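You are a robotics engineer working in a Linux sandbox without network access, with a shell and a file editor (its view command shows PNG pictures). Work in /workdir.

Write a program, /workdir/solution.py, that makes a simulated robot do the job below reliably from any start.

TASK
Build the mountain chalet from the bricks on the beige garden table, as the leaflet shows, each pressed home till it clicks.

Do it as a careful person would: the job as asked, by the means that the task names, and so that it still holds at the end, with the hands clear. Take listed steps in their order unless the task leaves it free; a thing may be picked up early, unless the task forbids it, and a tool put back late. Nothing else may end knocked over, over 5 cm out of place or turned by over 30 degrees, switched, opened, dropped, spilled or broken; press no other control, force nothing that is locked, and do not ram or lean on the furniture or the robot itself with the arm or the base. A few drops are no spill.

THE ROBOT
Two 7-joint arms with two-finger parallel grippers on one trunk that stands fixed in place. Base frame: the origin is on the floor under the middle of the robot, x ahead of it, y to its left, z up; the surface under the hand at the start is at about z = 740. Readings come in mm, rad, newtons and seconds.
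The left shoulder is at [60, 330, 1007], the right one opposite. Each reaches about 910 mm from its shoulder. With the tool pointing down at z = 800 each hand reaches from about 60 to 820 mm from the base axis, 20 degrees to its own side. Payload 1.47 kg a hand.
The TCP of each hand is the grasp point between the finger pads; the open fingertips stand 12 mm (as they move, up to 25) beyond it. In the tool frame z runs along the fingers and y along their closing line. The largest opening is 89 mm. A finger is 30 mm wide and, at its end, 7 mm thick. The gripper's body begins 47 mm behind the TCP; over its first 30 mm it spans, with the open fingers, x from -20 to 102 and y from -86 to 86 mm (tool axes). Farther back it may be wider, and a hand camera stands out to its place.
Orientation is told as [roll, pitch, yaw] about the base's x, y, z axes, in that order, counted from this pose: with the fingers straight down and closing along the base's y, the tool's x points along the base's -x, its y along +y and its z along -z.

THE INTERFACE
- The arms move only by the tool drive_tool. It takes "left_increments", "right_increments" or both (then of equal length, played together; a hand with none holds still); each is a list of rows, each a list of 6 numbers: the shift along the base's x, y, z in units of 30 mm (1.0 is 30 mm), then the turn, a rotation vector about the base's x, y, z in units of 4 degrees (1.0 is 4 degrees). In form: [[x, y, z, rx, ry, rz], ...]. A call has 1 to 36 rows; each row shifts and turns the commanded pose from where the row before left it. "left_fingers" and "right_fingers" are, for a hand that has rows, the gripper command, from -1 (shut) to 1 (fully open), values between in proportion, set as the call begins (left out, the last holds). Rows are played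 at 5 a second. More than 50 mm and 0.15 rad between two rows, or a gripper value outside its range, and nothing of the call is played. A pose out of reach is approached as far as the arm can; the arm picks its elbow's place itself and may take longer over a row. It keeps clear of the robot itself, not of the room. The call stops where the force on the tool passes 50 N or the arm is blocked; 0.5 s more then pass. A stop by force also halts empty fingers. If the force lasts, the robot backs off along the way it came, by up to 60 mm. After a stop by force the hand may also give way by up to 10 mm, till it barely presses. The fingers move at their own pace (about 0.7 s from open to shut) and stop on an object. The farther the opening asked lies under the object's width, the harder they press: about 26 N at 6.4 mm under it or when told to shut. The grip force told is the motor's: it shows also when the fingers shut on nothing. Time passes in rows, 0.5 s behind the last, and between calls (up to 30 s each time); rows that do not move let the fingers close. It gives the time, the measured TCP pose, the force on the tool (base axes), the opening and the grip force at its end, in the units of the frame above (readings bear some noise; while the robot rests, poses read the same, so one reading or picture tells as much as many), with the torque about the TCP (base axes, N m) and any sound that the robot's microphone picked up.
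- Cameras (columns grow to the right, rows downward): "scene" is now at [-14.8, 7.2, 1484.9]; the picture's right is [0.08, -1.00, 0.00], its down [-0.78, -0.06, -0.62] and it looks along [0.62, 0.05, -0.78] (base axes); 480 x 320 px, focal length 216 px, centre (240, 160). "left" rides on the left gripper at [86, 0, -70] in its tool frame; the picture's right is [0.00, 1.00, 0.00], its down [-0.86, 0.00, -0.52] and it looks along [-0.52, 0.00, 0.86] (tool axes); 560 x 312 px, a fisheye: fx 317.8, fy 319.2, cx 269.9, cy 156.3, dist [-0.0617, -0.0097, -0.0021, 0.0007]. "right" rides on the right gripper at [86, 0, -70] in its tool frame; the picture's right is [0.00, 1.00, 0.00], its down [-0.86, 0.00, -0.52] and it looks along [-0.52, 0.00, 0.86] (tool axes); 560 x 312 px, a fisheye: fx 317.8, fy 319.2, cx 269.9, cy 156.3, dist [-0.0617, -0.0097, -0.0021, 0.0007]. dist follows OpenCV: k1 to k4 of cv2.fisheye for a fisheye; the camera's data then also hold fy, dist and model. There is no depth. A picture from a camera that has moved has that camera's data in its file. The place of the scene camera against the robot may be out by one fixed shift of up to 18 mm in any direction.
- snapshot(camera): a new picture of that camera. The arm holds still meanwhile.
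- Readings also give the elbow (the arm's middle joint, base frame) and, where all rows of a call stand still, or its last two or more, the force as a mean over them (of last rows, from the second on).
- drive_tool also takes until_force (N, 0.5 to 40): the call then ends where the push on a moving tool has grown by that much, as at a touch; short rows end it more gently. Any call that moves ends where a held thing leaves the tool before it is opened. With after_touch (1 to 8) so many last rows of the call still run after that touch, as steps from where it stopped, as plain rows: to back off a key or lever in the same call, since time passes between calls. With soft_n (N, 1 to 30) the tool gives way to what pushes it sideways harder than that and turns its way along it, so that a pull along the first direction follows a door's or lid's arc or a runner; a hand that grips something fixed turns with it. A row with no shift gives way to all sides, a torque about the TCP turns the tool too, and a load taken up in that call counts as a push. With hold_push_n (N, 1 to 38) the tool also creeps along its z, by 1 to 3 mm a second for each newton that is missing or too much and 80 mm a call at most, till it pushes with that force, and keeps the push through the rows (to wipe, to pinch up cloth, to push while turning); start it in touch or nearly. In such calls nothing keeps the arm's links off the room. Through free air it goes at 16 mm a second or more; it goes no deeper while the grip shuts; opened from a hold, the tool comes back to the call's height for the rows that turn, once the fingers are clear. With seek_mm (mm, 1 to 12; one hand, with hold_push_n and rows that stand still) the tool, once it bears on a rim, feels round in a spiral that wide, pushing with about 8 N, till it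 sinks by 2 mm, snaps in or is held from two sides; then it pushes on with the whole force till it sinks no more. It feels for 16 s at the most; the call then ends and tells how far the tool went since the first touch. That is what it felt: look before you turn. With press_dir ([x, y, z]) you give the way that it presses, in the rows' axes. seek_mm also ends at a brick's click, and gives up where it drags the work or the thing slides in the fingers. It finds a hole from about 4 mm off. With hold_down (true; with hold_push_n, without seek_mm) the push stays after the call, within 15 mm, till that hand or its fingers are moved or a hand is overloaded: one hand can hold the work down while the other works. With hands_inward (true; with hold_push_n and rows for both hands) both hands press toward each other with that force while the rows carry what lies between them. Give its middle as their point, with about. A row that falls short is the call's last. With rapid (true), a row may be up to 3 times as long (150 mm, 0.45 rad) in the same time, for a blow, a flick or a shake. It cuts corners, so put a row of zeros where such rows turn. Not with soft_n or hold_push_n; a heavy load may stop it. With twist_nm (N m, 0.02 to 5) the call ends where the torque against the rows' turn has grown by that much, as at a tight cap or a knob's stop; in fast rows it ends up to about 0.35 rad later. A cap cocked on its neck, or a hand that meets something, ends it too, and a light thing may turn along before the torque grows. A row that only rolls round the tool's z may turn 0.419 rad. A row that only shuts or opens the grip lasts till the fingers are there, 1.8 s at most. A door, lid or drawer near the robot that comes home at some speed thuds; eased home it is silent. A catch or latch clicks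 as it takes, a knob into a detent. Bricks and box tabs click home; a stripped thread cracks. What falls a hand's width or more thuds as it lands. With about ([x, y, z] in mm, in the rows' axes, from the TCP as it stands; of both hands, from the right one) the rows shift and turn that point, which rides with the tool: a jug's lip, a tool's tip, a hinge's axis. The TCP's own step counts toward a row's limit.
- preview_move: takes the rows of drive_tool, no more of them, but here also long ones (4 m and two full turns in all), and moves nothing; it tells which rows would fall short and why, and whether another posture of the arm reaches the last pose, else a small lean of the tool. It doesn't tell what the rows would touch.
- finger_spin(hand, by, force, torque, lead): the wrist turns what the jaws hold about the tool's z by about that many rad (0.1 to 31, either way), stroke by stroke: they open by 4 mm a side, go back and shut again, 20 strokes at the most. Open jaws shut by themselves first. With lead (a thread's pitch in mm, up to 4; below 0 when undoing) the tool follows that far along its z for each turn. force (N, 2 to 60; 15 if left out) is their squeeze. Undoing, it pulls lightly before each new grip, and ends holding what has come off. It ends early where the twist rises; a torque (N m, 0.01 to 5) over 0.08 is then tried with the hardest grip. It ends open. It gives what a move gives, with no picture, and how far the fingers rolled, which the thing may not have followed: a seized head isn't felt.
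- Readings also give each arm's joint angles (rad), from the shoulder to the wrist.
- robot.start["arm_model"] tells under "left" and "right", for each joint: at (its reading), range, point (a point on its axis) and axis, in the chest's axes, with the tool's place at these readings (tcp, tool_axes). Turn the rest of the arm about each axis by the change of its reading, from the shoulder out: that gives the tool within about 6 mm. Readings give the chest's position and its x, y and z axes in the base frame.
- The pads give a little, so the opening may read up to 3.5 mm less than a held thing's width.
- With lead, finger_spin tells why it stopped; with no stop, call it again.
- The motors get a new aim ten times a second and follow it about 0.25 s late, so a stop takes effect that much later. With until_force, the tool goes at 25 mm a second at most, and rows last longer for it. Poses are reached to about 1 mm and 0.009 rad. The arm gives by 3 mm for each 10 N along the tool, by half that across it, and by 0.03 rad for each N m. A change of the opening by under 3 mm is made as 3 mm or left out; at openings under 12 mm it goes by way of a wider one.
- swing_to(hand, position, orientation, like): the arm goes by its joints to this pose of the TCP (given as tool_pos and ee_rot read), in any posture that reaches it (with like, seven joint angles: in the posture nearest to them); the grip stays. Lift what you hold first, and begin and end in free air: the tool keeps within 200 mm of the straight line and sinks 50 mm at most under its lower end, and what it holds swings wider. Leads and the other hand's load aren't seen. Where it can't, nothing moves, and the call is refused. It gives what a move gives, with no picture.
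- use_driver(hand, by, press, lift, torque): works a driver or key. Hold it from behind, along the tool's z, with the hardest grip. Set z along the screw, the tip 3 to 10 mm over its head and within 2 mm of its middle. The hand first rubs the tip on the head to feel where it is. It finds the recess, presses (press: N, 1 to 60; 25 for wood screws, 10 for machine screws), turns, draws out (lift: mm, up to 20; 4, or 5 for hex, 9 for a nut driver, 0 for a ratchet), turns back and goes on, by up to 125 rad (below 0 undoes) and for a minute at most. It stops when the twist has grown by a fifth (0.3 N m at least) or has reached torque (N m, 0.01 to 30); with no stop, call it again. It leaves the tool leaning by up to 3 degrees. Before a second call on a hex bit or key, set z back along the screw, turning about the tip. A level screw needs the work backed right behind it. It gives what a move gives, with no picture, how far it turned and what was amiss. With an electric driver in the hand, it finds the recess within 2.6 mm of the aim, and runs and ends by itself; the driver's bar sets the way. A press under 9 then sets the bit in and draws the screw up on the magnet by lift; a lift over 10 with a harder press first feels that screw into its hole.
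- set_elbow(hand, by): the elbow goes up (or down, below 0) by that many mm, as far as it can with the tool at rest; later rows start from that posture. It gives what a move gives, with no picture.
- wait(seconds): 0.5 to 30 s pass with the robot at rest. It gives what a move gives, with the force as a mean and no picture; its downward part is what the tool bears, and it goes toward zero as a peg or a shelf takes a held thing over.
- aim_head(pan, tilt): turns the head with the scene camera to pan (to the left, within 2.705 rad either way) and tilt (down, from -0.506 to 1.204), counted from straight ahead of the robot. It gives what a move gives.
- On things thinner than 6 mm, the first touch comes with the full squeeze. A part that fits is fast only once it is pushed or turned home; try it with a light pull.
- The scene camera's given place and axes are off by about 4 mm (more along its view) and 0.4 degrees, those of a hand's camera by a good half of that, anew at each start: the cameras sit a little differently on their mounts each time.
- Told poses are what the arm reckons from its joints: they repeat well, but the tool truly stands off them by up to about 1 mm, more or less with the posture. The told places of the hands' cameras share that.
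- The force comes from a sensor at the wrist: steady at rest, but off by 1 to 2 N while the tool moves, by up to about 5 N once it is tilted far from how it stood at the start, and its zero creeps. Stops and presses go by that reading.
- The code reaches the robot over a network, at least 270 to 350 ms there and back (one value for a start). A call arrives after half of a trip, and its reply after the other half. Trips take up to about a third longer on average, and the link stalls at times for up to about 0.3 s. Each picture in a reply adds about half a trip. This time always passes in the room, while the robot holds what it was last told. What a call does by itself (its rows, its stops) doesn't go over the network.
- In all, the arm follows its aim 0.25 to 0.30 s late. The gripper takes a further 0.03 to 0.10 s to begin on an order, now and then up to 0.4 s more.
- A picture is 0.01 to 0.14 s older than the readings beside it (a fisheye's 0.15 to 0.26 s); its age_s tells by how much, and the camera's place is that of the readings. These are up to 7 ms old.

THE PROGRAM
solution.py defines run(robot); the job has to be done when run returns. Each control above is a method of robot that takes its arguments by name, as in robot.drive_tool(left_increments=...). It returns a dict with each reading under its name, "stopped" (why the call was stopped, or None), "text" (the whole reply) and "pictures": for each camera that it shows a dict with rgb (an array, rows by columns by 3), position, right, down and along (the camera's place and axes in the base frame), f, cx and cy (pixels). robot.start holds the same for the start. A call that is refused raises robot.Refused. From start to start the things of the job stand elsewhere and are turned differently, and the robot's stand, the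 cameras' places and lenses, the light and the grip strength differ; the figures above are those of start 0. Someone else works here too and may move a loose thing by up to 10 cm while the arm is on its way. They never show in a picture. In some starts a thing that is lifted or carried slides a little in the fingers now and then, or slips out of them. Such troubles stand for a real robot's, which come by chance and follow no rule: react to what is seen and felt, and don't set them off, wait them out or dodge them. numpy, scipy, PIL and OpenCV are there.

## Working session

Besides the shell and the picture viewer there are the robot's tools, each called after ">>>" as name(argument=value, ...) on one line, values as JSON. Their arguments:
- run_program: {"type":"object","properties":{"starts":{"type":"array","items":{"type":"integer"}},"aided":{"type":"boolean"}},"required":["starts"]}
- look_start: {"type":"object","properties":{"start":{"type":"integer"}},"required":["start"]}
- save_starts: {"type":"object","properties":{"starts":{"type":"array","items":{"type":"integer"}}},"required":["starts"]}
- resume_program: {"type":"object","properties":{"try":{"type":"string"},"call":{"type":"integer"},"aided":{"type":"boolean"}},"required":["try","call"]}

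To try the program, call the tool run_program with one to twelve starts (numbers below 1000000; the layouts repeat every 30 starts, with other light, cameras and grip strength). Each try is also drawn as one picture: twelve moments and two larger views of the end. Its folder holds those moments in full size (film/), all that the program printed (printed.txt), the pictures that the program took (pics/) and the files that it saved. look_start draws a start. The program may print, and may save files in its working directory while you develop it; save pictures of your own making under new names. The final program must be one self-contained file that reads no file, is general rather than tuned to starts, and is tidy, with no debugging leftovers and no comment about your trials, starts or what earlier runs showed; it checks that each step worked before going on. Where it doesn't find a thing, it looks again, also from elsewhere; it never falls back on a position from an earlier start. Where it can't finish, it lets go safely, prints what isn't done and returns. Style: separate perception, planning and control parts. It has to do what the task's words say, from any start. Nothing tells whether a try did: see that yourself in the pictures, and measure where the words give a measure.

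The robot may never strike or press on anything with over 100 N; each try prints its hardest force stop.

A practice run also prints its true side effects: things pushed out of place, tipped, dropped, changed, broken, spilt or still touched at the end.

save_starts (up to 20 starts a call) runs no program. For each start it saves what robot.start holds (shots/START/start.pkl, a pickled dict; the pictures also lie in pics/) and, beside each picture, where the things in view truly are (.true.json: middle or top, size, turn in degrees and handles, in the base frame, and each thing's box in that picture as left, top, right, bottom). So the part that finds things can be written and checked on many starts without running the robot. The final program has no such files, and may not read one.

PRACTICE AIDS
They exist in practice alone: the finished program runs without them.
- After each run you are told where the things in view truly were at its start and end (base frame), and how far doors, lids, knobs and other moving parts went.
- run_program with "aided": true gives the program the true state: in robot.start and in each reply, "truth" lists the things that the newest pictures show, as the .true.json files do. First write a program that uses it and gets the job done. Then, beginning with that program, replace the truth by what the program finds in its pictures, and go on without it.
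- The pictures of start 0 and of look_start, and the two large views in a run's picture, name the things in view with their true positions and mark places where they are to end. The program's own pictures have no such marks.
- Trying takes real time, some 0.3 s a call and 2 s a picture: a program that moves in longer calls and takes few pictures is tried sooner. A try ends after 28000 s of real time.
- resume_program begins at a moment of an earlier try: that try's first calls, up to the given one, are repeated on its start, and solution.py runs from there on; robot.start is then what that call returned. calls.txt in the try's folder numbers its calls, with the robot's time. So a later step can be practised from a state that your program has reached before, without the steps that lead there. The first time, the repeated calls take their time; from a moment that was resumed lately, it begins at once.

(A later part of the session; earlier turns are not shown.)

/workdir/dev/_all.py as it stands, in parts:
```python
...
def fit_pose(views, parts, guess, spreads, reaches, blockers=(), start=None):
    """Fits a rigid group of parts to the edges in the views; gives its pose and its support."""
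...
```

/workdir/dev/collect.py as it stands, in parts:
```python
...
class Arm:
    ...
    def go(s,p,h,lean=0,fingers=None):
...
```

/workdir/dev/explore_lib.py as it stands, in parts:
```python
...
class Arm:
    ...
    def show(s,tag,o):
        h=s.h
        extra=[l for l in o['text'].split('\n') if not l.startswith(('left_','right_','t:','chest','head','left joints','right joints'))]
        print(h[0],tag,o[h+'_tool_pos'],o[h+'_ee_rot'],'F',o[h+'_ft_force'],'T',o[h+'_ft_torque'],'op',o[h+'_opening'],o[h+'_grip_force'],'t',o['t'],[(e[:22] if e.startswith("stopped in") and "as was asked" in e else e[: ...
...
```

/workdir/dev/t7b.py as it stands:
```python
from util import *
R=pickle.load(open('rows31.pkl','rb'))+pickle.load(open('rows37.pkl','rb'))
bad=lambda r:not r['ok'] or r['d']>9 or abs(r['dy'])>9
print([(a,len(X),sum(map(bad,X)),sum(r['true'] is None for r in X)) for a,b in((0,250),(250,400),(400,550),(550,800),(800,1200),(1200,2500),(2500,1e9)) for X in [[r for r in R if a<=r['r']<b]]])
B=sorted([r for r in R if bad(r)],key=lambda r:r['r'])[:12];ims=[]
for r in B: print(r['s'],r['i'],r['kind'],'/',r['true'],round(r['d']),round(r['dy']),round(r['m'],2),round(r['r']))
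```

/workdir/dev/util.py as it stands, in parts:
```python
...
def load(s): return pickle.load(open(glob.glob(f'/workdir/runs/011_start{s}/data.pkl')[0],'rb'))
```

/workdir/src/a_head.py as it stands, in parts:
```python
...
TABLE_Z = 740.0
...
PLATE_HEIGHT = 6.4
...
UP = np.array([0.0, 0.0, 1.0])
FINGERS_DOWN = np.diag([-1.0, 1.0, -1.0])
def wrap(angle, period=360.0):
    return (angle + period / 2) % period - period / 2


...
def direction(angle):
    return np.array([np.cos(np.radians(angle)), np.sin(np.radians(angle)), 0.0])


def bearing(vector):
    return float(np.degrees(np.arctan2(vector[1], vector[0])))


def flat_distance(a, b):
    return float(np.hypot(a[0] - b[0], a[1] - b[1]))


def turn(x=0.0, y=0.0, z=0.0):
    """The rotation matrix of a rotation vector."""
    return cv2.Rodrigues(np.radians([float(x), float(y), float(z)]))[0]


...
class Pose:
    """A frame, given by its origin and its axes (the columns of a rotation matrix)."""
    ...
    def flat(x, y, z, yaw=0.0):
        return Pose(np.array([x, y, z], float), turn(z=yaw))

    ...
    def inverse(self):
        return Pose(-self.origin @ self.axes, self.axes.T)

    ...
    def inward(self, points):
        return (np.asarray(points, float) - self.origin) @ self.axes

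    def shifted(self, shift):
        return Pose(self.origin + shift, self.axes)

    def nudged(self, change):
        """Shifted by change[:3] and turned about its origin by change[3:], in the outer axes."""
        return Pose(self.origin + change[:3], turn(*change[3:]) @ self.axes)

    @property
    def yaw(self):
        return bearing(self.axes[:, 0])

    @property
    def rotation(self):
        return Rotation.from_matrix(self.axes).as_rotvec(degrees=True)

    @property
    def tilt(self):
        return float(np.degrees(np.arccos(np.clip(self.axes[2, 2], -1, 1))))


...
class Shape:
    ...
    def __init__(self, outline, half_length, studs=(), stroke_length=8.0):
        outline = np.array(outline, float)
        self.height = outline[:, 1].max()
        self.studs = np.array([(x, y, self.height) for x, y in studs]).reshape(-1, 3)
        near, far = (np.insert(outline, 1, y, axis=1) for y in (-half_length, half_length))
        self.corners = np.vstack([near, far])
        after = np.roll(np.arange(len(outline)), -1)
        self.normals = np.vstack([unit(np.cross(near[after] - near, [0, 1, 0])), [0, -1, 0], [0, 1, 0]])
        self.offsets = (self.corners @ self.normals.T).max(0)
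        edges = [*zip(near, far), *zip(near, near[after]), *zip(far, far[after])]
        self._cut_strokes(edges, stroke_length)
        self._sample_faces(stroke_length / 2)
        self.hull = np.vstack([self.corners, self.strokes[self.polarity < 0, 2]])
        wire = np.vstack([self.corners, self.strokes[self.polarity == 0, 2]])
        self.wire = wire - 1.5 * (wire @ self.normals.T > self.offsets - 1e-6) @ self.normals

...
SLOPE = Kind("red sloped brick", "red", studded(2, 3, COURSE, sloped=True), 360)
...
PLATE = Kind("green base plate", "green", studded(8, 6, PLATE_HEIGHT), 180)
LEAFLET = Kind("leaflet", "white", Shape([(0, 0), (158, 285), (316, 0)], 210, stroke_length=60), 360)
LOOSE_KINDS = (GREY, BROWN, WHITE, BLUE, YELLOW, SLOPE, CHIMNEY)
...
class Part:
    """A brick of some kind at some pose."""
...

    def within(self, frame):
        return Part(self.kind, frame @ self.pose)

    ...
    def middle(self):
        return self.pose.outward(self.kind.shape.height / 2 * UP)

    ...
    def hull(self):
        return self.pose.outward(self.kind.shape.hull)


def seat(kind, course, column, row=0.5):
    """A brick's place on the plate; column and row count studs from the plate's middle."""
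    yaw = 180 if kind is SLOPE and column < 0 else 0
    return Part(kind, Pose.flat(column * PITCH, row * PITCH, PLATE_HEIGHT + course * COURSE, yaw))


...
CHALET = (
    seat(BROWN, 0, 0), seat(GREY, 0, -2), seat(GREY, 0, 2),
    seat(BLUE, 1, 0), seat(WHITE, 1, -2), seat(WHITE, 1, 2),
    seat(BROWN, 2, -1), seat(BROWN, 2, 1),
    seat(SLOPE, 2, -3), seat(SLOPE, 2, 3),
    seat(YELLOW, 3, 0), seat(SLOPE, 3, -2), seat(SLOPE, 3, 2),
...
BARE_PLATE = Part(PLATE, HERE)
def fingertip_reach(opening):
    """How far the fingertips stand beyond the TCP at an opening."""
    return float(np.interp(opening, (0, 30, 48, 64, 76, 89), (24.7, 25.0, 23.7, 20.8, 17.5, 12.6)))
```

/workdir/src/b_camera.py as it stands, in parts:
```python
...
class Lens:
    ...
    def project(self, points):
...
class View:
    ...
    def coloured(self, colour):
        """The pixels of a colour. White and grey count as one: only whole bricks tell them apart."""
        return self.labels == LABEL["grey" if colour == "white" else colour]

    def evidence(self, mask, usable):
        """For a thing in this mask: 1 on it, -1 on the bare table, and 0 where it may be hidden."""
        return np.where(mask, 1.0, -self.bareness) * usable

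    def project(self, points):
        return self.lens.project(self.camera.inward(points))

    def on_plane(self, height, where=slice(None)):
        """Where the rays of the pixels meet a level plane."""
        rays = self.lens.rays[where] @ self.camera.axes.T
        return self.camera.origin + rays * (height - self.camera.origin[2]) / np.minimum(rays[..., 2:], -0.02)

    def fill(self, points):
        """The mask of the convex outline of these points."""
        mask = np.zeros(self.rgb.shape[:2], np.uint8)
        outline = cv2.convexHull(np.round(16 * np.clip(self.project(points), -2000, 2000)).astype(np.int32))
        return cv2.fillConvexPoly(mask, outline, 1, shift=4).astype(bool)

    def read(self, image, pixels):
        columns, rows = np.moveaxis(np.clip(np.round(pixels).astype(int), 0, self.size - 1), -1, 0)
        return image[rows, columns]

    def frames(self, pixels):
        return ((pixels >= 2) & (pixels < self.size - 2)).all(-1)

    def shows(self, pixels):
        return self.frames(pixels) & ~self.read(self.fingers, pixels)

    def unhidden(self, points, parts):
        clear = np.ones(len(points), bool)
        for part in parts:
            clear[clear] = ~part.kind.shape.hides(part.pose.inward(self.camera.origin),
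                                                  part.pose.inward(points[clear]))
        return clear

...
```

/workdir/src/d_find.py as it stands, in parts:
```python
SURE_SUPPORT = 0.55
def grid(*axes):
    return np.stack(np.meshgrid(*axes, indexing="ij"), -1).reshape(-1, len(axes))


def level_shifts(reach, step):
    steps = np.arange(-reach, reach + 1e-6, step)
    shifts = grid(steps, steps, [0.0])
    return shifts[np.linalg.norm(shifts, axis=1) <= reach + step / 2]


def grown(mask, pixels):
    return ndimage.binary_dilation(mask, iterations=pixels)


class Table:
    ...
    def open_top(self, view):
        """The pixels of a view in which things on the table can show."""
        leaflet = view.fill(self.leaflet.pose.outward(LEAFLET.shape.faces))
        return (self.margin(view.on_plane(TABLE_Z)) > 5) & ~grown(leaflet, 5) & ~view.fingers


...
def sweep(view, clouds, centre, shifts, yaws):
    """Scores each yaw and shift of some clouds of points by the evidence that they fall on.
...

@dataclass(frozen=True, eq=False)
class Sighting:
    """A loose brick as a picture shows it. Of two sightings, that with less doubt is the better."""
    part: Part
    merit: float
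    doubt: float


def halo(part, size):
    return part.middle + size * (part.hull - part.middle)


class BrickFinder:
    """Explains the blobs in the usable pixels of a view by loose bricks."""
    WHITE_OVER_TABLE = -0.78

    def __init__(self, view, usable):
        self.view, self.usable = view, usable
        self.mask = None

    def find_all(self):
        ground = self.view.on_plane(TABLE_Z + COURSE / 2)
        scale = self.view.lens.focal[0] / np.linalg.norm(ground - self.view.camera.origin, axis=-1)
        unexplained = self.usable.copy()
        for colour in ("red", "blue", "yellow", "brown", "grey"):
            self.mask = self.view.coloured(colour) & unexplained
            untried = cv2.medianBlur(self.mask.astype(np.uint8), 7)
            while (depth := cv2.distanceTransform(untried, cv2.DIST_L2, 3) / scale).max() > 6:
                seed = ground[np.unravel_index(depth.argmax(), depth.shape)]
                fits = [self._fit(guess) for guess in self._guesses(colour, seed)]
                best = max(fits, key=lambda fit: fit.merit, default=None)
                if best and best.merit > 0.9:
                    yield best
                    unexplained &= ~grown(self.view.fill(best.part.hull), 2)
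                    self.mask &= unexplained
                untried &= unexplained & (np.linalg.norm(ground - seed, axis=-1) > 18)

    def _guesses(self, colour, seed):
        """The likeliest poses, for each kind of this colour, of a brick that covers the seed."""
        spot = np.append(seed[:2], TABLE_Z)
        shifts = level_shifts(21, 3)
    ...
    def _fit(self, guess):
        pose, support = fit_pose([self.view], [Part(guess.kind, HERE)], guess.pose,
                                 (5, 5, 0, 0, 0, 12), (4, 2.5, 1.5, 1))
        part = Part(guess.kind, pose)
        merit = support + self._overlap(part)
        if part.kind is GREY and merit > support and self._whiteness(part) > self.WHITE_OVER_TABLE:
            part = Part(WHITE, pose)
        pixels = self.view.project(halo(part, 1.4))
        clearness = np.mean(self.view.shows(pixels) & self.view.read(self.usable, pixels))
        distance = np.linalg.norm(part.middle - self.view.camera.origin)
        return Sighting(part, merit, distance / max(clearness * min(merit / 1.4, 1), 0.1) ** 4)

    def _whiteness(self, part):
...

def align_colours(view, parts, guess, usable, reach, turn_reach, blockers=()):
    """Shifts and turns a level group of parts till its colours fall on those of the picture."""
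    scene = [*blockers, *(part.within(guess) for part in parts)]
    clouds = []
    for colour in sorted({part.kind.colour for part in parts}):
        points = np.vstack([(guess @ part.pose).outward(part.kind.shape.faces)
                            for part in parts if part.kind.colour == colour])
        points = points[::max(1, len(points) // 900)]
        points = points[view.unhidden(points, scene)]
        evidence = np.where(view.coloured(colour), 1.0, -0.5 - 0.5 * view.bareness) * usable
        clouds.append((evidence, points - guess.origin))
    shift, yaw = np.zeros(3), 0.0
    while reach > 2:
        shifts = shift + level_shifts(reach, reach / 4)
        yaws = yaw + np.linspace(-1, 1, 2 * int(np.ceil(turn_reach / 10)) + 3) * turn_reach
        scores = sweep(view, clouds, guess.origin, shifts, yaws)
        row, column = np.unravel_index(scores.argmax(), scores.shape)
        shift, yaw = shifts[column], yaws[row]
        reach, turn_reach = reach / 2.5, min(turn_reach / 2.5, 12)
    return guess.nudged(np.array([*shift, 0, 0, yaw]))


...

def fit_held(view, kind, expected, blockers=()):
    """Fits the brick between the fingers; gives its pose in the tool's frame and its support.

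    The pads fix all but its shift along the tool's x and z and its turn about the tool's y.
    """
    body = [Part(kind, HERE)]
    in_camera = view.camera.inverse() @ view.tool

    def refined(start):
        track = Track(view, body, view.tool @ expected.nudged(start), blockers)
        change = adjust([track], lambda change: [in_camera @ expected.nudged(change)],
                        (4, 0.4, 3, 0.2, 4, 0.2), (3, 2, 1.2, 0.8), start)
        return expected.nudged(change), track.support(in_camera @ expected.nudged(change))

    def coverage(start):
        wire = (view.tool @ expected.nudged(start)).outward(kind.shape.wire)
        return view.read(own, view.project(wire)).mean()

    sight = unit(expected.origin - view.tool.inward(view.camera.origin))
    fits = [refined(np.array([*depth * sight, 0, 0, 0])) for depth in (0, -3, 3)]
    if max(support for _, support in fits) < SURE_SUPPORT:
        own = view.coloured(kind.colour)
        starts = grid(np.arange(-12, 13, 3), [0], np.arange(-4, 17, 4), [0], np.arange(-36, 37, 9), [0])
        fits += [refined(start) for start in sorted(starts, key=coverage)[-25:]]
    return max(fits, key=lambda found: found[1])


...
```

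```bash
cd /workdir && sed -i 's/^STUD_HEIGHT = .*/STUD_HEIGHT = 4.1/; s/^HOLE_RADIUS = .*/HOLE_RADIUS = 2.8/; s/^SLOPE_LIP = .*/SLOPE_LIP = 6.7/; s/^PLAY = .*/PLAY = 0.2/' src/a_head.py
cat > dev/t14.py <<'E'
from util import *
R=[]
for s in (31,33,35,37,54,56):
    D=load(s)
    for side,p,h,lean,m,e,q,el,stp,t in D['log']:
        S=np.array([60,330 if side=='left' else -330]);az=bearing(p[:2]-S);sg=1 if side=='left' else -1
        R.append((sg,np.linalg.norm(p[:2]-S),p[2],wrap(h-az-180),*np.degrees(q),np.linalg.norm(m-p),e))
    st=D['start'];print(s,[(h,np.array(st[h+'_tool_pos']).round(),np.degrees(st[h+'_ee_rot'][2]).round(),np.degrees(st[h+'_joint angles'][6]).round()) for h in('left','right')])
R=np.array(R);print(np.degrees(st['arm_model']['left']['range']).round().tolist(),np.degrees(st['arm_model']['right']['range']).round().tolist())
for sg in(1,-1):
    X=R[R[:,0]==sg];d=wrap(sg*X[:,10]-X[:,3])
    for a,b in((200,400),(400,500),(500,600),(600,680),(680,720)):
        k=(X[:,1]>=a)&(X[:,1]<b);print(sg,a,k.sum(),'sg*q7-twist',np.percentile(d[k],(0,50,100)),'q5',np.percentile(X[k,8],(0,50,100)))
print(R[(R[:,-2]>2.5)|(R[:,-1]>1)].round())
E
cd dev && python3 t14.py
```

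```text
31 [('left', array([ 403.,  227., 1068.]), np.float64(0.0), np.float64(-157.0)), ('right', array([ 436., -158., 1053.]), np.float64(-0.0), np.float64(-140.0))]
33 [('left', array([518.,  88., 997.]), np.float64(-0.0), np.float64(-149.0)), ('right', array([ 396., -240., 1086.]), np.float64(-0.0), np.float64(-139.0))]
35 [('left', array([ 402.,  394., 1068.]), np.float64(-0.0), np.float64(161.0)), ('right', array([ 458.,  -65., 1016.]), np.float64(0.0), np.float64(-146.0))]
37 [('left', array([ 459.,  272., 1033.]), np.float64(0.0), np.float64(-154.0)), ('right', array([ 443., -136.,  992.]), np.float64(-0.0), np.float64(-150.0))]
54 [('left', array([ 422.,  328., 1064.]), np.float64(0.0), np.float64(160.0)), ('right', array([ 459.,  -59., 1020.]), np.float64(0.0), np.float64(-146.0))]
56 [('left', array([ 360.,  290., 1085.]), np.float64(0.0), np.float64(-148.0)), ('right', array([ 454.,  -87., 1025.]), np.float64(0.0), np.float64(-149.0))]
[[-175.0, 175.0], [-116.0, 118.0], [-175.0, 175.0], [-3.0, 181.0], [-175.0, 175.0], [-95.0, 178.0], [-175.0, 175.0]] [[-175.0, 175.0], [-116.0, 118.0], [-175.0, 175.0], [-3.0, 181.0], [-175.0, 175.0], [-95.0, 178.0], [-175.0, 175.0]]
1 200 28 sg*q7-twist [-14.08  20.69  53.93] q5 [-48.7  -20.17  12.89]
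1 400 18 sg*q7-twist [-30.24   2.04  34.11] q5 [-47.78  -2.46  40.79]
1 500 14 sg*q7-twist [-19.61   7.9   24.55] q5 [-38.9  -12.35  31.23]
1 600 28 sg*q7-twist [-30.68 -21.2   24.46] q5 [-46.81  39.33  64.23]
1 680 14 sg*q7-twist [-22.09 -11.79  -3.01] q5 [ 8.02 35.07 64.  ]
-1 200 26 sg*q7-twist [-62.41 -21.3   12.59] q5 [-53.8  -20.77  12.32]
-1 400 21 sg*q7-twist [-40.36  -3.56  26.07] q5 [-60.79  -3.78  34.78]
-1 500 24 sg*q7-twist [-40.82  -4.    23.1 ] q5 [-70.3   -6.13  39.08]
-1 600 5 sg*q7-twist [-21.17  12.52  22.68] q5 [-44.92  23.61  40.51]Traceback (most recent call last):
  File "/workdir/dev/t14.py", line 13, in <module>
    k=(X[:,1]>=a)&(X[:,1]<b);print(sg,a,k.sum(),'sg*q7-twist',np.percentile(d[k],(0,50,100)),'q5',np.percentile(X[k,8],(0,50,100)))
                                                              ~~~~~~~~~~~~~^^^^^^^^^^^^^^^^^
    return _quantile_unchecked(
        a, q, axis, out, overwrite_input, method, keepdims, weights)
    return _ureduce(a,
                    func=_quantile_ureduce_func,
    ...<5 lines>...
                    overwrite_input=overwrite_input,
                    method=method)
    r = func(a, **kwargs)
    result = _quantile(arr,
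                       quantiles=q,
    ...<2 lines>...
                       out=out,
                       weights=wgt)
    slices_having_nans = np.isnan(arr[-1, ...])
                                  ~~~^^^^^^^^^
IndexError: index -1 is out of bounds for axis 0 with size 0
```

```bash
cd /workdir && python3 - <<'E'
s=open('/workdir/src/a_head.py').read()
s=s.replace('''        self.wire = wire - 1.5''','''        self.skin = np.vstack([self.hull, wire, self.faces])
        self.wire = wire - 1.5''')
s=s.replace("210, stroke_length=60)","210, stroke_length=24)")
s=s.replace('''    def within(self, frame):''','''    @property
    def upright(self):
        return self.pose.tilt < 5

    def within(self, frame):''')
open('/workdir/src/a_head.py','w').write(s)

s=open('/workdir/src/b_camera.py').read()
s=s.replace('''        """For a thing in this mask: 1 on it, -1 on the bare table, and 0 where it may be hidden."""
        return np.where(mask, 1.0, -self.bareness) * usable
''','''        """For a brick in this mask: 1 on it, -1 on the table or plate, 0 where it may be hidden."""
        return np.where(mask, 1.0, -self.bareness - self.coloured("green")) * usable
''')
open('/workdir/src/b_camera.py','w').write(s)

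s=open('/workdir/src/d_find.py').read()
s=s.replace("leaflet = view.fill(self.leaflet.pose.outward(LEAFLET.shape.faces))","leaflet = view.fill(self.leaflet.pose.outward(LEAFLET.shape.faces[::3]))")
a=s.index('def align_colours');b=s.index('def fit_held')
s=s[:a]+'''@dataclass(frozen=True, eq=False)
class SiteFit:
    """A pose of the plate, with how well edges and colours bear it out and how much of it shows."""
    pose: Pose
    support: float
    agreement: float
    shown: float

    @property
    def merit(self):
        return self.support + 2 * self.agreement

    @property
    def likely(self):
        return self.agreement > 0.65 and self.shown > 0.3

    @property
    def exact(self):
        return self.agreement > 0.65 and self.support > SURE_SUPPORT


class SiteFinder:
    """Finds the site in a view: the plate with the bricks that are built on it."""
    SURROUND = np.array([point for point in grid(np.arange(-68, 69, 4), np.arange(-52, 53, 4), [0.0])
                         if abs(point[0]) == 68 or abs(point[1]) == 52])

    def __init__(self, view, parts, usable, blockers=(), height_doubt=1.0):
        self.view, self.parts, self.usable, self.blockers = view, parts, usable, blockers
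        self.height_doubt = height_doubt

    def track(self, guess):
        """Finds it near where it was."""
        fit = self._fit(guess)
        if fit.exact:
            return fit
        return max(fit, self._fit(self._align(guess, 22, 10)), key=lambda found: found.merit)

    def search(self):
        """Finds it anywhere in the picture, from its green; None if there is none."""
        green = ndimage.binary_opening(self.view.coloured("green") & self.usable)
        regions, count = ndimage.label(grown(green, 4))
        if not count:
            return None
        green &= regions == np.bincount(regions.ravel())[1:].argmax() + 1
        spot = np.median(self.view.on_plane(TABLE_Z + PLATE_HEIGHT, green), axis=0)
        guesses = [self._align(self._align(Pose.flat(*spot[:2], TABLE_Z, yaw), 50, 25), 12, 8)
                   for yaw in range(0, 180 if len(self.parts) == 1 else 360, 45)]
        return max(map(self._fit, guesses), key=lambda found: found.merit)

    def rate(self, pose, support=0.0):
        values, shown = [], []
        for evidence, points in self._clouds(pose):
            pixels = self.view.project(points)
            values.append(self.view.read(evidence, pixels))
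            shown.append(self.view.frames(pixels) & self.view.read(self.usable, pixels))
        values, shown = np.concatenate(values), np.concatenate(shown)
        return SiteFit(pose, support, values[shown].sum() / max(shown.sum(), 30), shown.mean())

    def _clouds(self, pose):
        """For each colour, the evidence for it and the points that should show it."""
        view, scene = self.view, [*self.blockers, *(part.within(pose) for part in self.parts)]
        clouds = [(np.where(view.coloured("green"), -3.0, 1.0), pose.outward(self.SURROUND))]
        for colour in sorted({part.kind.colour for part in self.parts}):
            points = np.vstack([(pose @ part.pose).outward(part.kind.shape.faces[::3])
                                for part in self.parts if part.kind.colour == colour])
            clouds.append((np.where(view.coloured(colour), 1.0, -view.bareness), points))
        return [(evidence * self.usable, points[view.unhidden(points, scene)]) for evidence, points in clouds]

    def _align(self, guess, reach, turn_reach):
        """Shifts and turns the guess till its colours fall on those of the picture."""
        clouds = [(evidence, points - guess.origin) for evidence, points in self._clouds(guess)]
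        shift, yaw = np.zeros(3), 0.0
        while reach > 2:
            shifts, yaws = shift + level_shifts(reach, reach / 4), yaw + np.linspace(-1, 1, 5) * turn_reach
            scores = sweep(self.view, clouds, guess.origin, shifts, yaws)
            row, column = np.unravel_index(scores.argmax(), scores.shape)
            shift, yaw = shifts[column], yaws[row]
            reach, turn_reach = reach / 2.5, turn_reach / 2.5
        return guess.nudged(np.array([*shift, 0, 0, yaw]))

    def _fit(self, guess):
        pose = guess
        for reaches in ((4, 3, 2), (1.5, 1, 0.8)):
            level = Pose.flat(*pose.origin[:2], TABLE_Z, pose.yaw)
            start = np.array([0, 0, pose.origin[2] - TABLE_Z, 0, 0, 0])
            pose, support = fit_pose([self.view], self.parts, level, (5, 5, self.height_doubt, 0.4, 0.4, 4),
                                     reaches, self.blockers, start)
        return self.rate(pose, support)


'''+s[b:]
s=s.replace('''    part: Part
    merit: float
    doubt: float
''','''    part: Part
    merit: float
    doubt: float
    view: View = None
''')
s=s.replace('''        pixels = self.view.project(halo(part, 1.4))
        clearness = np.mean(self.view.shows(pixels) & self.view.read(self.usable, pixels))
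        distance = np.linalg.norm(part.middle - self.view.camera.origin)
        return Sighting(part, merit, distance / max(clearness * min(merit / 1.4, 1), 0.1) ** 4)
''','''        return Sighting(part, merit, self.doubt(part) / np.clip(merit / 1.4, 0.1, 1) ** 4, self.view)

    def doubt(self, part):
        """The distance of a brick from the camera, made larger if its outline does not all show."""
        pixels = self.view.project(halo(part, 1.4))
        clearness = np.mean(self.view.frames(pixels) & self.view.read(self.usable, pixels))
        return np.linalg.norm(part.middle - self.view.camera.origin) / max(clearness, 0.1) ** 4
''')
s+='''

class World:
    """What is known of the table: the leaflet, the site, what is built, and the loose bricks."""
    TRUSTED_DOUBT = 450

    def __init__(self, table):
        self.table = table
        self.site = None
        self.site_lost = True
        self.built = []
        self.sightings = []

    @property
    def loose(self):
        return [sighting.part for sighting in self.sightings]

    @property
    def structure(self):
        return [part.within(self.site) for part in (BARE_PLATE, *self.built)] if self.site else []

    def sighting_of(self, brick):
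        return next(sighting for sighting in self.sightings if sighting.part is brick)

    def forget(self, brick):
        self.sightings = [sighting for sighting in self.sightings if sighting.part is not brick]

    def expect(self, brick):
        self.sightings.append(Sighting(brick, 0.0, self.TRUSTED_DOUBT))

    def site_finder(self, view, held=None, height_doubt=1.0):
        usable = self.table.open_top(view)
        if held:
            usable &= ~grown(view.fill(held.hull), 3)
        return SiteFinder(view, [BARE_PLATE, *self.built], usable, [held] if held else [], height_doubt)

    def place_site(self, pose):
        """Takes a new pose of the plate. While it is bare, its front stays toward the robot."""
        yaw = pose.yaw if self.built else wrap(pose.yaw + 90, 180) - 90
        self.site, self.site_lost = Pose.flat(*pose.origin[:2], TABLE_Z, yaw), False

    def observe(self, view, held=None):
        finder = self.site_finder(view, held)
        self._update_site(finder)
        usable = finder.usable
        for part in self.structure[1:]:
            usable = usable & ~grown(view.fill(part.hull), 3)
        self._update_bricks(BrickFinder(view, usable))

    def _update_site(self, finder):
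        view = finder.view
        green = view.coloured("green") & finder.usable
        if self.site and not self.site_lost:
            check = finder.rate(self.site)
            green &= ~grown(view.fill(self.structure[0].hull), 8)
            self.site_lost = check.shown > 0.4 and check.agreement < 0.35
        if self.site_lost or ndimage.binary_erosion(green, iterations=2).sum() > 150:
            fit = finder.search()
            if fit and fit.likely:
                self.place_site(fit.pose)

    def _update_bricks(self, finder):
        fresh = [sighting for sighting in finder.find_all() if sighting.doubt < 2500]
        kept = []
        for old in self.sightings:
            rivals = [new for new in fresh if np.linalg.norm(new.part.middle - old.part.middle) < 24]
            if any(new.doubt < max(old.doubt, self.TRUSTED_DOUBT) for new in rivals):
                continue
            if rivals or finder.doubt(old.part) > min(old.doubt + 150, self.TRUSTED_DOUBT):
                kept.append(old)
                fresh = [new for new in fresh if new not in rivals]
        self.sightings = kept + fresh
'''
open('/workdir/src/d_find.py','w').write(s)
E
cat > src/e_plan.py <<'E'


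# ---------------------------------------------------------------------------------------------
# Planning
# ---------------------------------------------------------------------------------------------

SIDES = {"left": 1, "right": -1}
SHOULDERS = {side: np.array([60.0, 330.0 * sign, 1007.0]) for side, sign in SIDES.items()}
TOOL_LENGTH = 247.0
WRIST_OFFSET = 76.0
LONGEST_STRETCH = 637.0
WIDEST_TWIST = 160.0
FULL_OPENING = 88.8
GRIP_HEIGHT = 30.6
CARRY_HEIGHT = 34.0
HOVER_HEIGHT = 32.0


def tool_pose(position, heading, lean=0.0):
    """A hand whose camera looks along the heading; leaning raises the camera's side."""
    return Pose(np.array(position, float), turn(z=heading) @ turn(y=lean) @ FINGERS_DOWN)


def heading_of(tool):
    return bearing(tool.axes[:, 1]) - 90


def twist_of(side, tool):
    """How far the last joint is turned, about: zero when the camera looks back at the shoulder."""
    return wrap(heading_of(tool) - bearing(tool.origin - SHOULDERS[side]) - 180)


def twisted(side, position, twist, lean=0.0):
    return tool_pose(position, twist + bearing(position - SHOULDERS[side]) + 180, lean)


def stretch_of(side, tool):
    """The distance from the shoulder to the wrist."""
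    flange = tool.origin - TOOL_LENGTH * tool.axes[:, 2] - SHOULDERS[side]
    along = flange @ tool.axes[:, 2]
    return np.hypot(along, np.sqrt(max(flange @ flange - along ** 2, 0)) - WRIST_OFFSET)


def reaches(side, tool, spare=0.0):
    steep = tool.axes[2, 2] < -np.cos(np.radians(20))
    return (SIDES[side] * tool.origin[1] > -280 and stretch_of(side, tool) < LONGEST_STRETCH - spare
            and abs(twist_of(side, tool)) < (WIDEST_TWIST if steep else 85) - spare / 2)


def drawn_in(side, tool, distance):
    return tool.shifted(-distance * direction(bearing(tool.origin - SHOULDERS[side])))


def within_reach(side, tool):
    while stretch_of(side, tool) > LONGEST_STRETCH + 3:
        tool = drawn_in(side, tool, 4)
    return tool


def backed(tool, distance):
    return tool.shifted(-distance * tool.axes[:, 2])


def between(side, start, end, shares):
    """Poses on the straight way from start to end; the hand turns the way its last joint can."""
    twists = [twist_of(side, tool) for tool in (start, end)]
    tilts = [Pose(tool.origin, turn(z=-heading_of(tool)) @ tool.axes @ FINGERS_DOWN).rotation
             for tool in (start, end)]
    for share in shares:
        origin, twist, tilt = ((1 - share) * a + share * b for a, b in ((start.origin, end.origin), twists, tilts))
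        yield Pose(origin, twisted(side, origin, twist).axes @ FINGERS_DOWN @ turn(*tilt) @ FINGERS_DOWN)


def turning(side, start, end):
    """The angle that the hand turns through on the way from start to end, at most."""
    poses = list(between(side, start, end, np.linspace(0, 1, 5)))
    return 4 * max(np.linalg.norm((a.inverse() @ b).rotation) for a, b in zip(poses, poses[1:]))


class Hand:
    """Boxes, in the tool's frame, that hold the gripper at some opening and the brick in it."""

    def __init__(self, opening, held=None):
        tip, pad = fingertip_reach(opening), opening / 2
        boxes = [((-20, -pad - 42, -77), (20, pad + 42, tip - 50)),
                 ((20, -35, -110), (102, 35, -47)),
                 ((-42, -pad - 42, -150), (42, pad + 42, -70)),
                 ((-52, -52, -300), (52, 52, -150))]
        for x, inner, outer, top, bottom in ((15, pad, pad + 7, tip - 18, tip),
                                             (16, pad, pad + 13, tip - 38, tip - 18),
                                             (19, pad - 3, pad + 30, tip - 55, tip - 32)):
            boxes += [((-x, inner, top), (x, outer, bottom)), ((-x, -outer, top), (x, -inner, bottom))]
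        if held:
            boxes.append((held.hull.min(0), held.hull.max(0)))
        low, high = np.array(boxes, float).transpose(1, 0, 2)
        self.middles, self.halves = (low + high) / 2, (high - low) / 2

    def distances(self, points):
        outside = np.maximum(abs(points[:, None] - self.middles) - self.halves, 0)
        return np.sqrt((outside ** 2).sum(-1).min(1))

    def height(self, tool):
        """How far its lowest point lies above the table."""
        return (tool.outward(self.middles)[:, 2] - self.halves @ abs(tool.axes[2])).min() - TABLE_Z


class Obstacles:
    """Parts that the hand has to keep clear of; the leaflet's place is known less well."""
    FAR = 25.0

    def __init__(self, parts):
        self.parts = list(parts)
        self.skins = [part.pose.outward(part.kind.shape.skin) for part in self.parts]
        self.middles = np.array([skin.mean(0) for skin in self.skins])
        self.radii = np.array([np.linalg.norm(skin - skin.mean(0), axis=1).max() for skin in self.skins])

    def gaps(self, hand, tool):
        gaps = np.full(len(self.parts), self.FAR)
        for index in np.flatnonzero(hand.distances(tool.inward(self.middles)) < self.radii + self.FAR):
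            points = tool.inward(self.skins[index])
            points = points[(abs(points[:, :2]) < 135).all(1)]
            doubt = 7.0 if self.parts[index].kind is LEAFLET else 0.0
            gaps[index] = hand.distances(points).min(initial=self.FAR + doubt) - doubt
        return gaps

    def gap(self, hand, tool):
        return self.gaps(hand, tool).min()


def plan_route(side, start, goal, hand, obstacles):
    """Waypoints to the goal that keep clear of the obstacles and pass above any loose brick."""
    margin = min(12.0, obstacles.gap(hand, start) - 1, obstacles.gap(hand, goal) - 1)
    rises = [max(0.0, CARRY_HEIGHT - hand.height(tool)) for tool in (start, goal)]
    heights = [tool.origin[2] + rise for tool, rise in zip((start, goal), rises)]

    def clear(first, last, floor):
        count = int(max(np.linalg.norm(last.origin - first.origin) / 10, turning(side, first, last) / 5)) + 2
        return all(obstacles.gap(hand, tool) >= margin and hand.height(tool) > floor
                   for tool in between(side, first, last, np.linspace(0, 1, count)))

    floors = [0, *[min(CARRY_HEIGHT - 2, *(hand.height(tool) + 1 for tool in (start, goal)))] * 0]
    detours = sorted(itertools.product((-np.inf, 0, 30, 60, 100, 150), (0, 50, 100, 170)),
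                     key=lambda detour: max(detour[0], -10) + 0.8 * detour[1])
    for rise, retreat in detours:
        crossing = [within_reach(side, tool.shifted((max(height, max(heights) + rise) - tool.origin[2]) * UP))
                    for tool, height in zip((start, goal), heights)]
        if retreat:
            crossing[1:1] = [drawn_in(side, tool, min(retreat, flat_distance(tool.origin, SHOULDERS[side]) - 300))
                             for tool in crossing]
        route = [start, *crossing, goal]
        floors = [-np.inf, *[CARRY_HEIGHT - 6] * (len(crossing) - 1), -np.inf]
        if all(map(clear, route, route[1:], floors)):
            return route[1:]
    return None


@dataclass(frozen=True, eq=False)
class Grip:
    """A way to take a brick: the hand's pose, its opening before and after, and the brick in it."""
    side: str
    tool: Pose
    opening: float
    width: float
    held: Part
    slop: float = 0.0


@dataclass(frozen=True, eq=False)
class Move:
    """A brick's way from the table to its seat or, with no seat, to a better place on the table."""
    brick: Part
    grip: Grip
    release: Pose
    seat: Part = None


def symmetries(kind):
    return [Pose.flat(0, 0, 0, yaw) for yaw in np.arange(0, 360, kind.symmetry)]


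def width_along(kind, axis):
    return float(np.ptp(kind.shape.corners @ axis))


class Planner:
    """Chooses the next move from what the world shows now."""
    LEANS = (0, 12, 24, 34, 42, 50)

    def __init__(self, world, failures):
        self.world, self.failures = world, failures
        self.leaflet = world.table.leaflet
        self.house = [part.within(world.site) for part in (BARE_PLATE, *CHALET)]

    def obstacles(self, without=None, structure=None):
        loose = [brick for brick in self.world.loose if brick is not without]
        return Obstacles([self.leaflet, *(structure or self.world.structure), *loose])

    def can_go(self, side, tool, spare=0.0):
        return reaches(side, tool, spare) and not any(
            side == other and np.linalg.norm(tool.origin - pose.origin) < 15
            and np.linalg.norm((pose.inverse() @ tool).rotation) < 8 for other, pose in self.failures)

    def seatings(self, seat, site=None, spare=0.0):
        """The hands that can fill a seat, with the tool's pose in the brick's frame; the best first.

        The fingers hold the brick a little to its outer side, clear of its neighbour.
        """
        place = (site or self.world.site) @ seat.pose
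        outward = seat.pose.axes[0] * np.sign(seat.pose.origin[0])
        leaflet, hand = Obstacles([self.leaflet]), Hand(width_along(seat.kind, (0, 1, 0)) + 10)
        options = []
        for side, heading in itertools.product(SIDES, range(0, 360, min(180, seat.kind.symmetry))):
            local = tool_pose(GRIP_HEIGHT * UP + 1.5 * outward, heading)
            tool = place @ local
            if (all(self.can_go(side, backed(tool, height), spare) for height in (0, HOVER_HEIGHT))
                    and leaflet.gap(hand, tool) > 3 + spare):
                cost = (max(abs(twist_of(side, tool)) - 120, 0) / 20 + max(stretch_of(side, tool) - 580, 0) / 25
                        - direction(heading) @ outward)
                options.append((cost, side, local))
        return [option[1:] for option in sorted(options, key=lambda option: option[0])]

    def workable(self, seats, site=None, spare=0.0):
        return all(self.seatings(seat, site, spare) for seat in seats)

    def next_move(self, seat, favourite=None):
        """The move that brings a brick of the seat's kind to it, or nearer; None if there is none."""
        bricks = sorted((brick for brick in self.world.loose if brick.kind is seat.kind),
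                        key=lambda brick: (brick is not favourite,
                                           flat_distance(brick.middle, self.world.site.origin)))
        ways = (self._direct, self._staged, self._unblocked, lambda *task: self._staged(*task, awkward=True))
        move = next(filter(None, (way(brick, seat) for way in ways for brick in bricks)), None)
        return move and move.seat and self._rescue(move) or move

    def _clear_grip(self, side, tool, aligned, brick, obstacles, slop=0.0, gap=2.0):
        """The grip at this pose with the widest opening that fits between the obstacles, if any."""
        if not (self.can_go(side, tool) and reaches(side, backed(tool, 30), -3)):
            return None
        held = brick.within(aligned.inverse())
        width = float(np.ptp(held.pose.outward(brick.kind.shape.corners)[:, 1]))
        for room in (14, 8):
            opening = width + room + 0.5 * abs(slop)
            hand = Hand(opening)
            if hand.height(tool) > 1 and all(obstacles.gap(hand, backed(tool, back)) > gap for back in (0, 25)):
                return Grip(side, tool, opening, width, held, slop)
        return None

    def _direct(self, brick, seat, seatings=None, obstacles=None, gap=2.0):
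        if not brick.upright:
            return None
        obstacles = obstacles or self.obstacles(without=brick)
        for side, local in seatings or self.seatings(seat):
            poses = [brick.pose @ symmetry for symmetry in symmetries(brick.kind)]
            for pose in sorted(poses, key=lambda pose: abs(twist_of(side, pose @ local))):
                grip = self._clear_grip(side, pose @ local, pose @ local, Part(brick.kind, pose), obstacles, gap=gap)
                if grip:
                    return Move(brick, grip, self.world.site @ seat.pose @ local, seat)
        return None

    def grips(self, brick, obstacles, awkward=False):
        """All ways to take a brick off the table, the surest first."""
        options = []
        for axis, lean, slop, flip, side in itertools.product((1, 0), self.LEANS, (0, -10, 10, -20, 20), (0, 180), SIDES):
            by_lip = brick.kind is SLOPE and axis == 0
            if by_lip and not awkward:
                continue
            heading = bearing(brick.pose.axes[:, axis]) - 90 + flip
            sine = np.sin(np.radians(lean))
            tip = brick.middle - 11 * sine * direction(heading)
            tip[2] = TABLE_Z + (2 + 15 * sine if by_lip else max(7, 3 + 15 * sine))
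            aligned = backed(tool_pose(tip, heading, lean), fingertip_reach(width_along(brick.kind, np.eye(3)[axis])))
            pivot = Pose.flat(*brick.middle)
            tool = pivot @ Pose.flat(0, 0, 0, slop) @ pivot.inverse() @ aligned
            if reaches(side, tool):
                cost = lean / 10 + abs(slop) / 5 + 0.3 * (axis == 0) + 10 * by_lip + stretch_of(side, tool) / 500
                options.append((cost, side, tool, aligned, slop))
        for _, side, tool, aligned, slop in sorted(options, key=lambda option: option[0]):
            grip = self._clear_grip(side, tool, aligned, brick, obstacles, slop)
            if grip:
                yield grip

    def _spots(self, brick, keep_out=()):
        """Free places on the table, those on the way from the brick to the site first."""
        spots = grid(np.arange(380, 800, 20), np.arange(-600, 601, 20), [TABLE_Z])
        others = [*(other.middle for other in self.world.loose if other is not brick), *keep_out]
        room = np.linalg.norm(spots[:, None, :2] - np.reshape(others, (-1, 3))[:, :2], axis=-1).min(1, initial=200)
        from_site = np.linalg.norm(spots - self.world.site.origin, axis=1)
        cost = np.linalg.norm(spots - brick.middle, axis=1) + from_site + 12 * np.maximum(90 - room, 0)
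        free = (room > 62) & (from_site > 125) & (self.world.table.margin(spots) > 55)
        return spots[free][np.argsort(cost[free])]

    def set_down(self, brick, grips, seat, keep_out=()):
        """A move with one of the grips to a place from which the brick can go straight to the seat."""
        seatings = self.seatings(seat)
        now, later = self.obstacles(without=brick), self.obstacles(without=brick, structure=self.house)
        spots = self._spots(brick, keep_out)
        for grip in itertools.islice(grips, 6):
            hand = Hand(grip.opening, grip.held)
            resting = Pose.flat(*brick.middle[:2], TABLE_Z).inverse() @ grip.tool
            yaws = sorted(range(-180, 180, 20), key=abs)
            for spot, yaw in itertools.product(spots, yaws):
                tool = Pose.flat(*spot, yaw) @ resting
                laid = grip.held.within(tool)
                if (self.can_go(grip.side, tool, 10)
                        and any(reaches(side, laid.pose @ symmetry @ local, 24)
                                for side, local in seatings for symmetry in symmetries(brick.kind))
                        and now.gap(hand, tool) > 8 and self._direct(laid, seat, seatings, later, gap=9)):
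                    return Move(brick, grip, tool)
        return None

    def _staged(self, brick, seat, awkward=False):
        return self.set_down(brick, self.grips(brick, self.obstacles(without=brick), awkward), seat)

    def clear_away(self, brick, keep_out=()):
        """A move that takes a brick out of the way, to where it will be handy later."""
        seats = [seat for seat in CHALET if seat.kind is brick.kind and seat not in self.world.built]
        return seats and self.set_down(brick, self.grips(brick, self.obstacles(without=brick)), seats[0], keep_out)

    def _unblocked(self, brick, seat):
        fixed = Obstacles([self.leaflet, *self.world.structure])
        around = self.obstacles(without=brick)
        for grip in itertools.islice(self.grips(brick, fixed), 4):
            gaps = around.gaps(Hand(grip.opening), grip.tool)
            for other in itertools.compress(around.parts, gaps < 4):
                move = other.kind in LOOSE_KINDS and other in self.world.loose and self.clear_away(other, [brick.middle])
                if move:
                    return move
        return None

    def _rescue(self, move):
        """A move that takes away a loose brick which the house would shut in once the seat is filled."""
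        grown_house = Obstacles([self.leaflet, *self.world.structure, move.seat.within(self.world.site)])
        for brick in self.world.loose:
            if (brick is not move.brick and flat_distance(brick.middle, self.world.site.origin) < 190
                    and not any(grip.slop == 0 for grip in self.grips(brick, grown_house))):
                rescue = self.clear_away(brick)
                if rescue:
                    return rescue
        return None

    def better_site(self, seats):
        """The nearest place for the plate at which all these seats can be filled with ease."""
        site, table = self.world.site, self.world.table
        shifts = level_shifts(140, 10)
        for shift in shifts[np.argsort(np.linalg.norm(shifts, axis=1))]:
            moved = site.shifted(shift)
            corners = moved.outward(PLATE.shape.corners)
            if (shift[0] <= 0 and table.margin(corners).min() > 40 and self.workable(seats[::-1], moved, 9)
                    and LEAFLET.shape.distance(self.leaflet.pose.inward(corners)).min() > 10):
                return moved
        return None

    def viewpoint(self, side, spot, twist, height, ahead=20.0):
        """A pose from which the hand's camera sees the spot, as near over it as the arm can go."""
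        obstacles, hand = self.obstacles(), Hand(FULL_OPENING)
        over = twisted(side, np.array([*spot[:2], TABLE_Z + height]), twist)
        over = over.shifted(ahead * direction(heading_of(over)))
        for distance in range(0, 300, 10):
            tool = drawn_in(side, over, distance)
            if self.can_go(side, tool) and obstacles.gap(hand, tool) > 15:
                return tool
        return None
E
sed -i '/^    floors = \[0, \*\[min/d' src/e_plan.py
```

```text
(no output)
```

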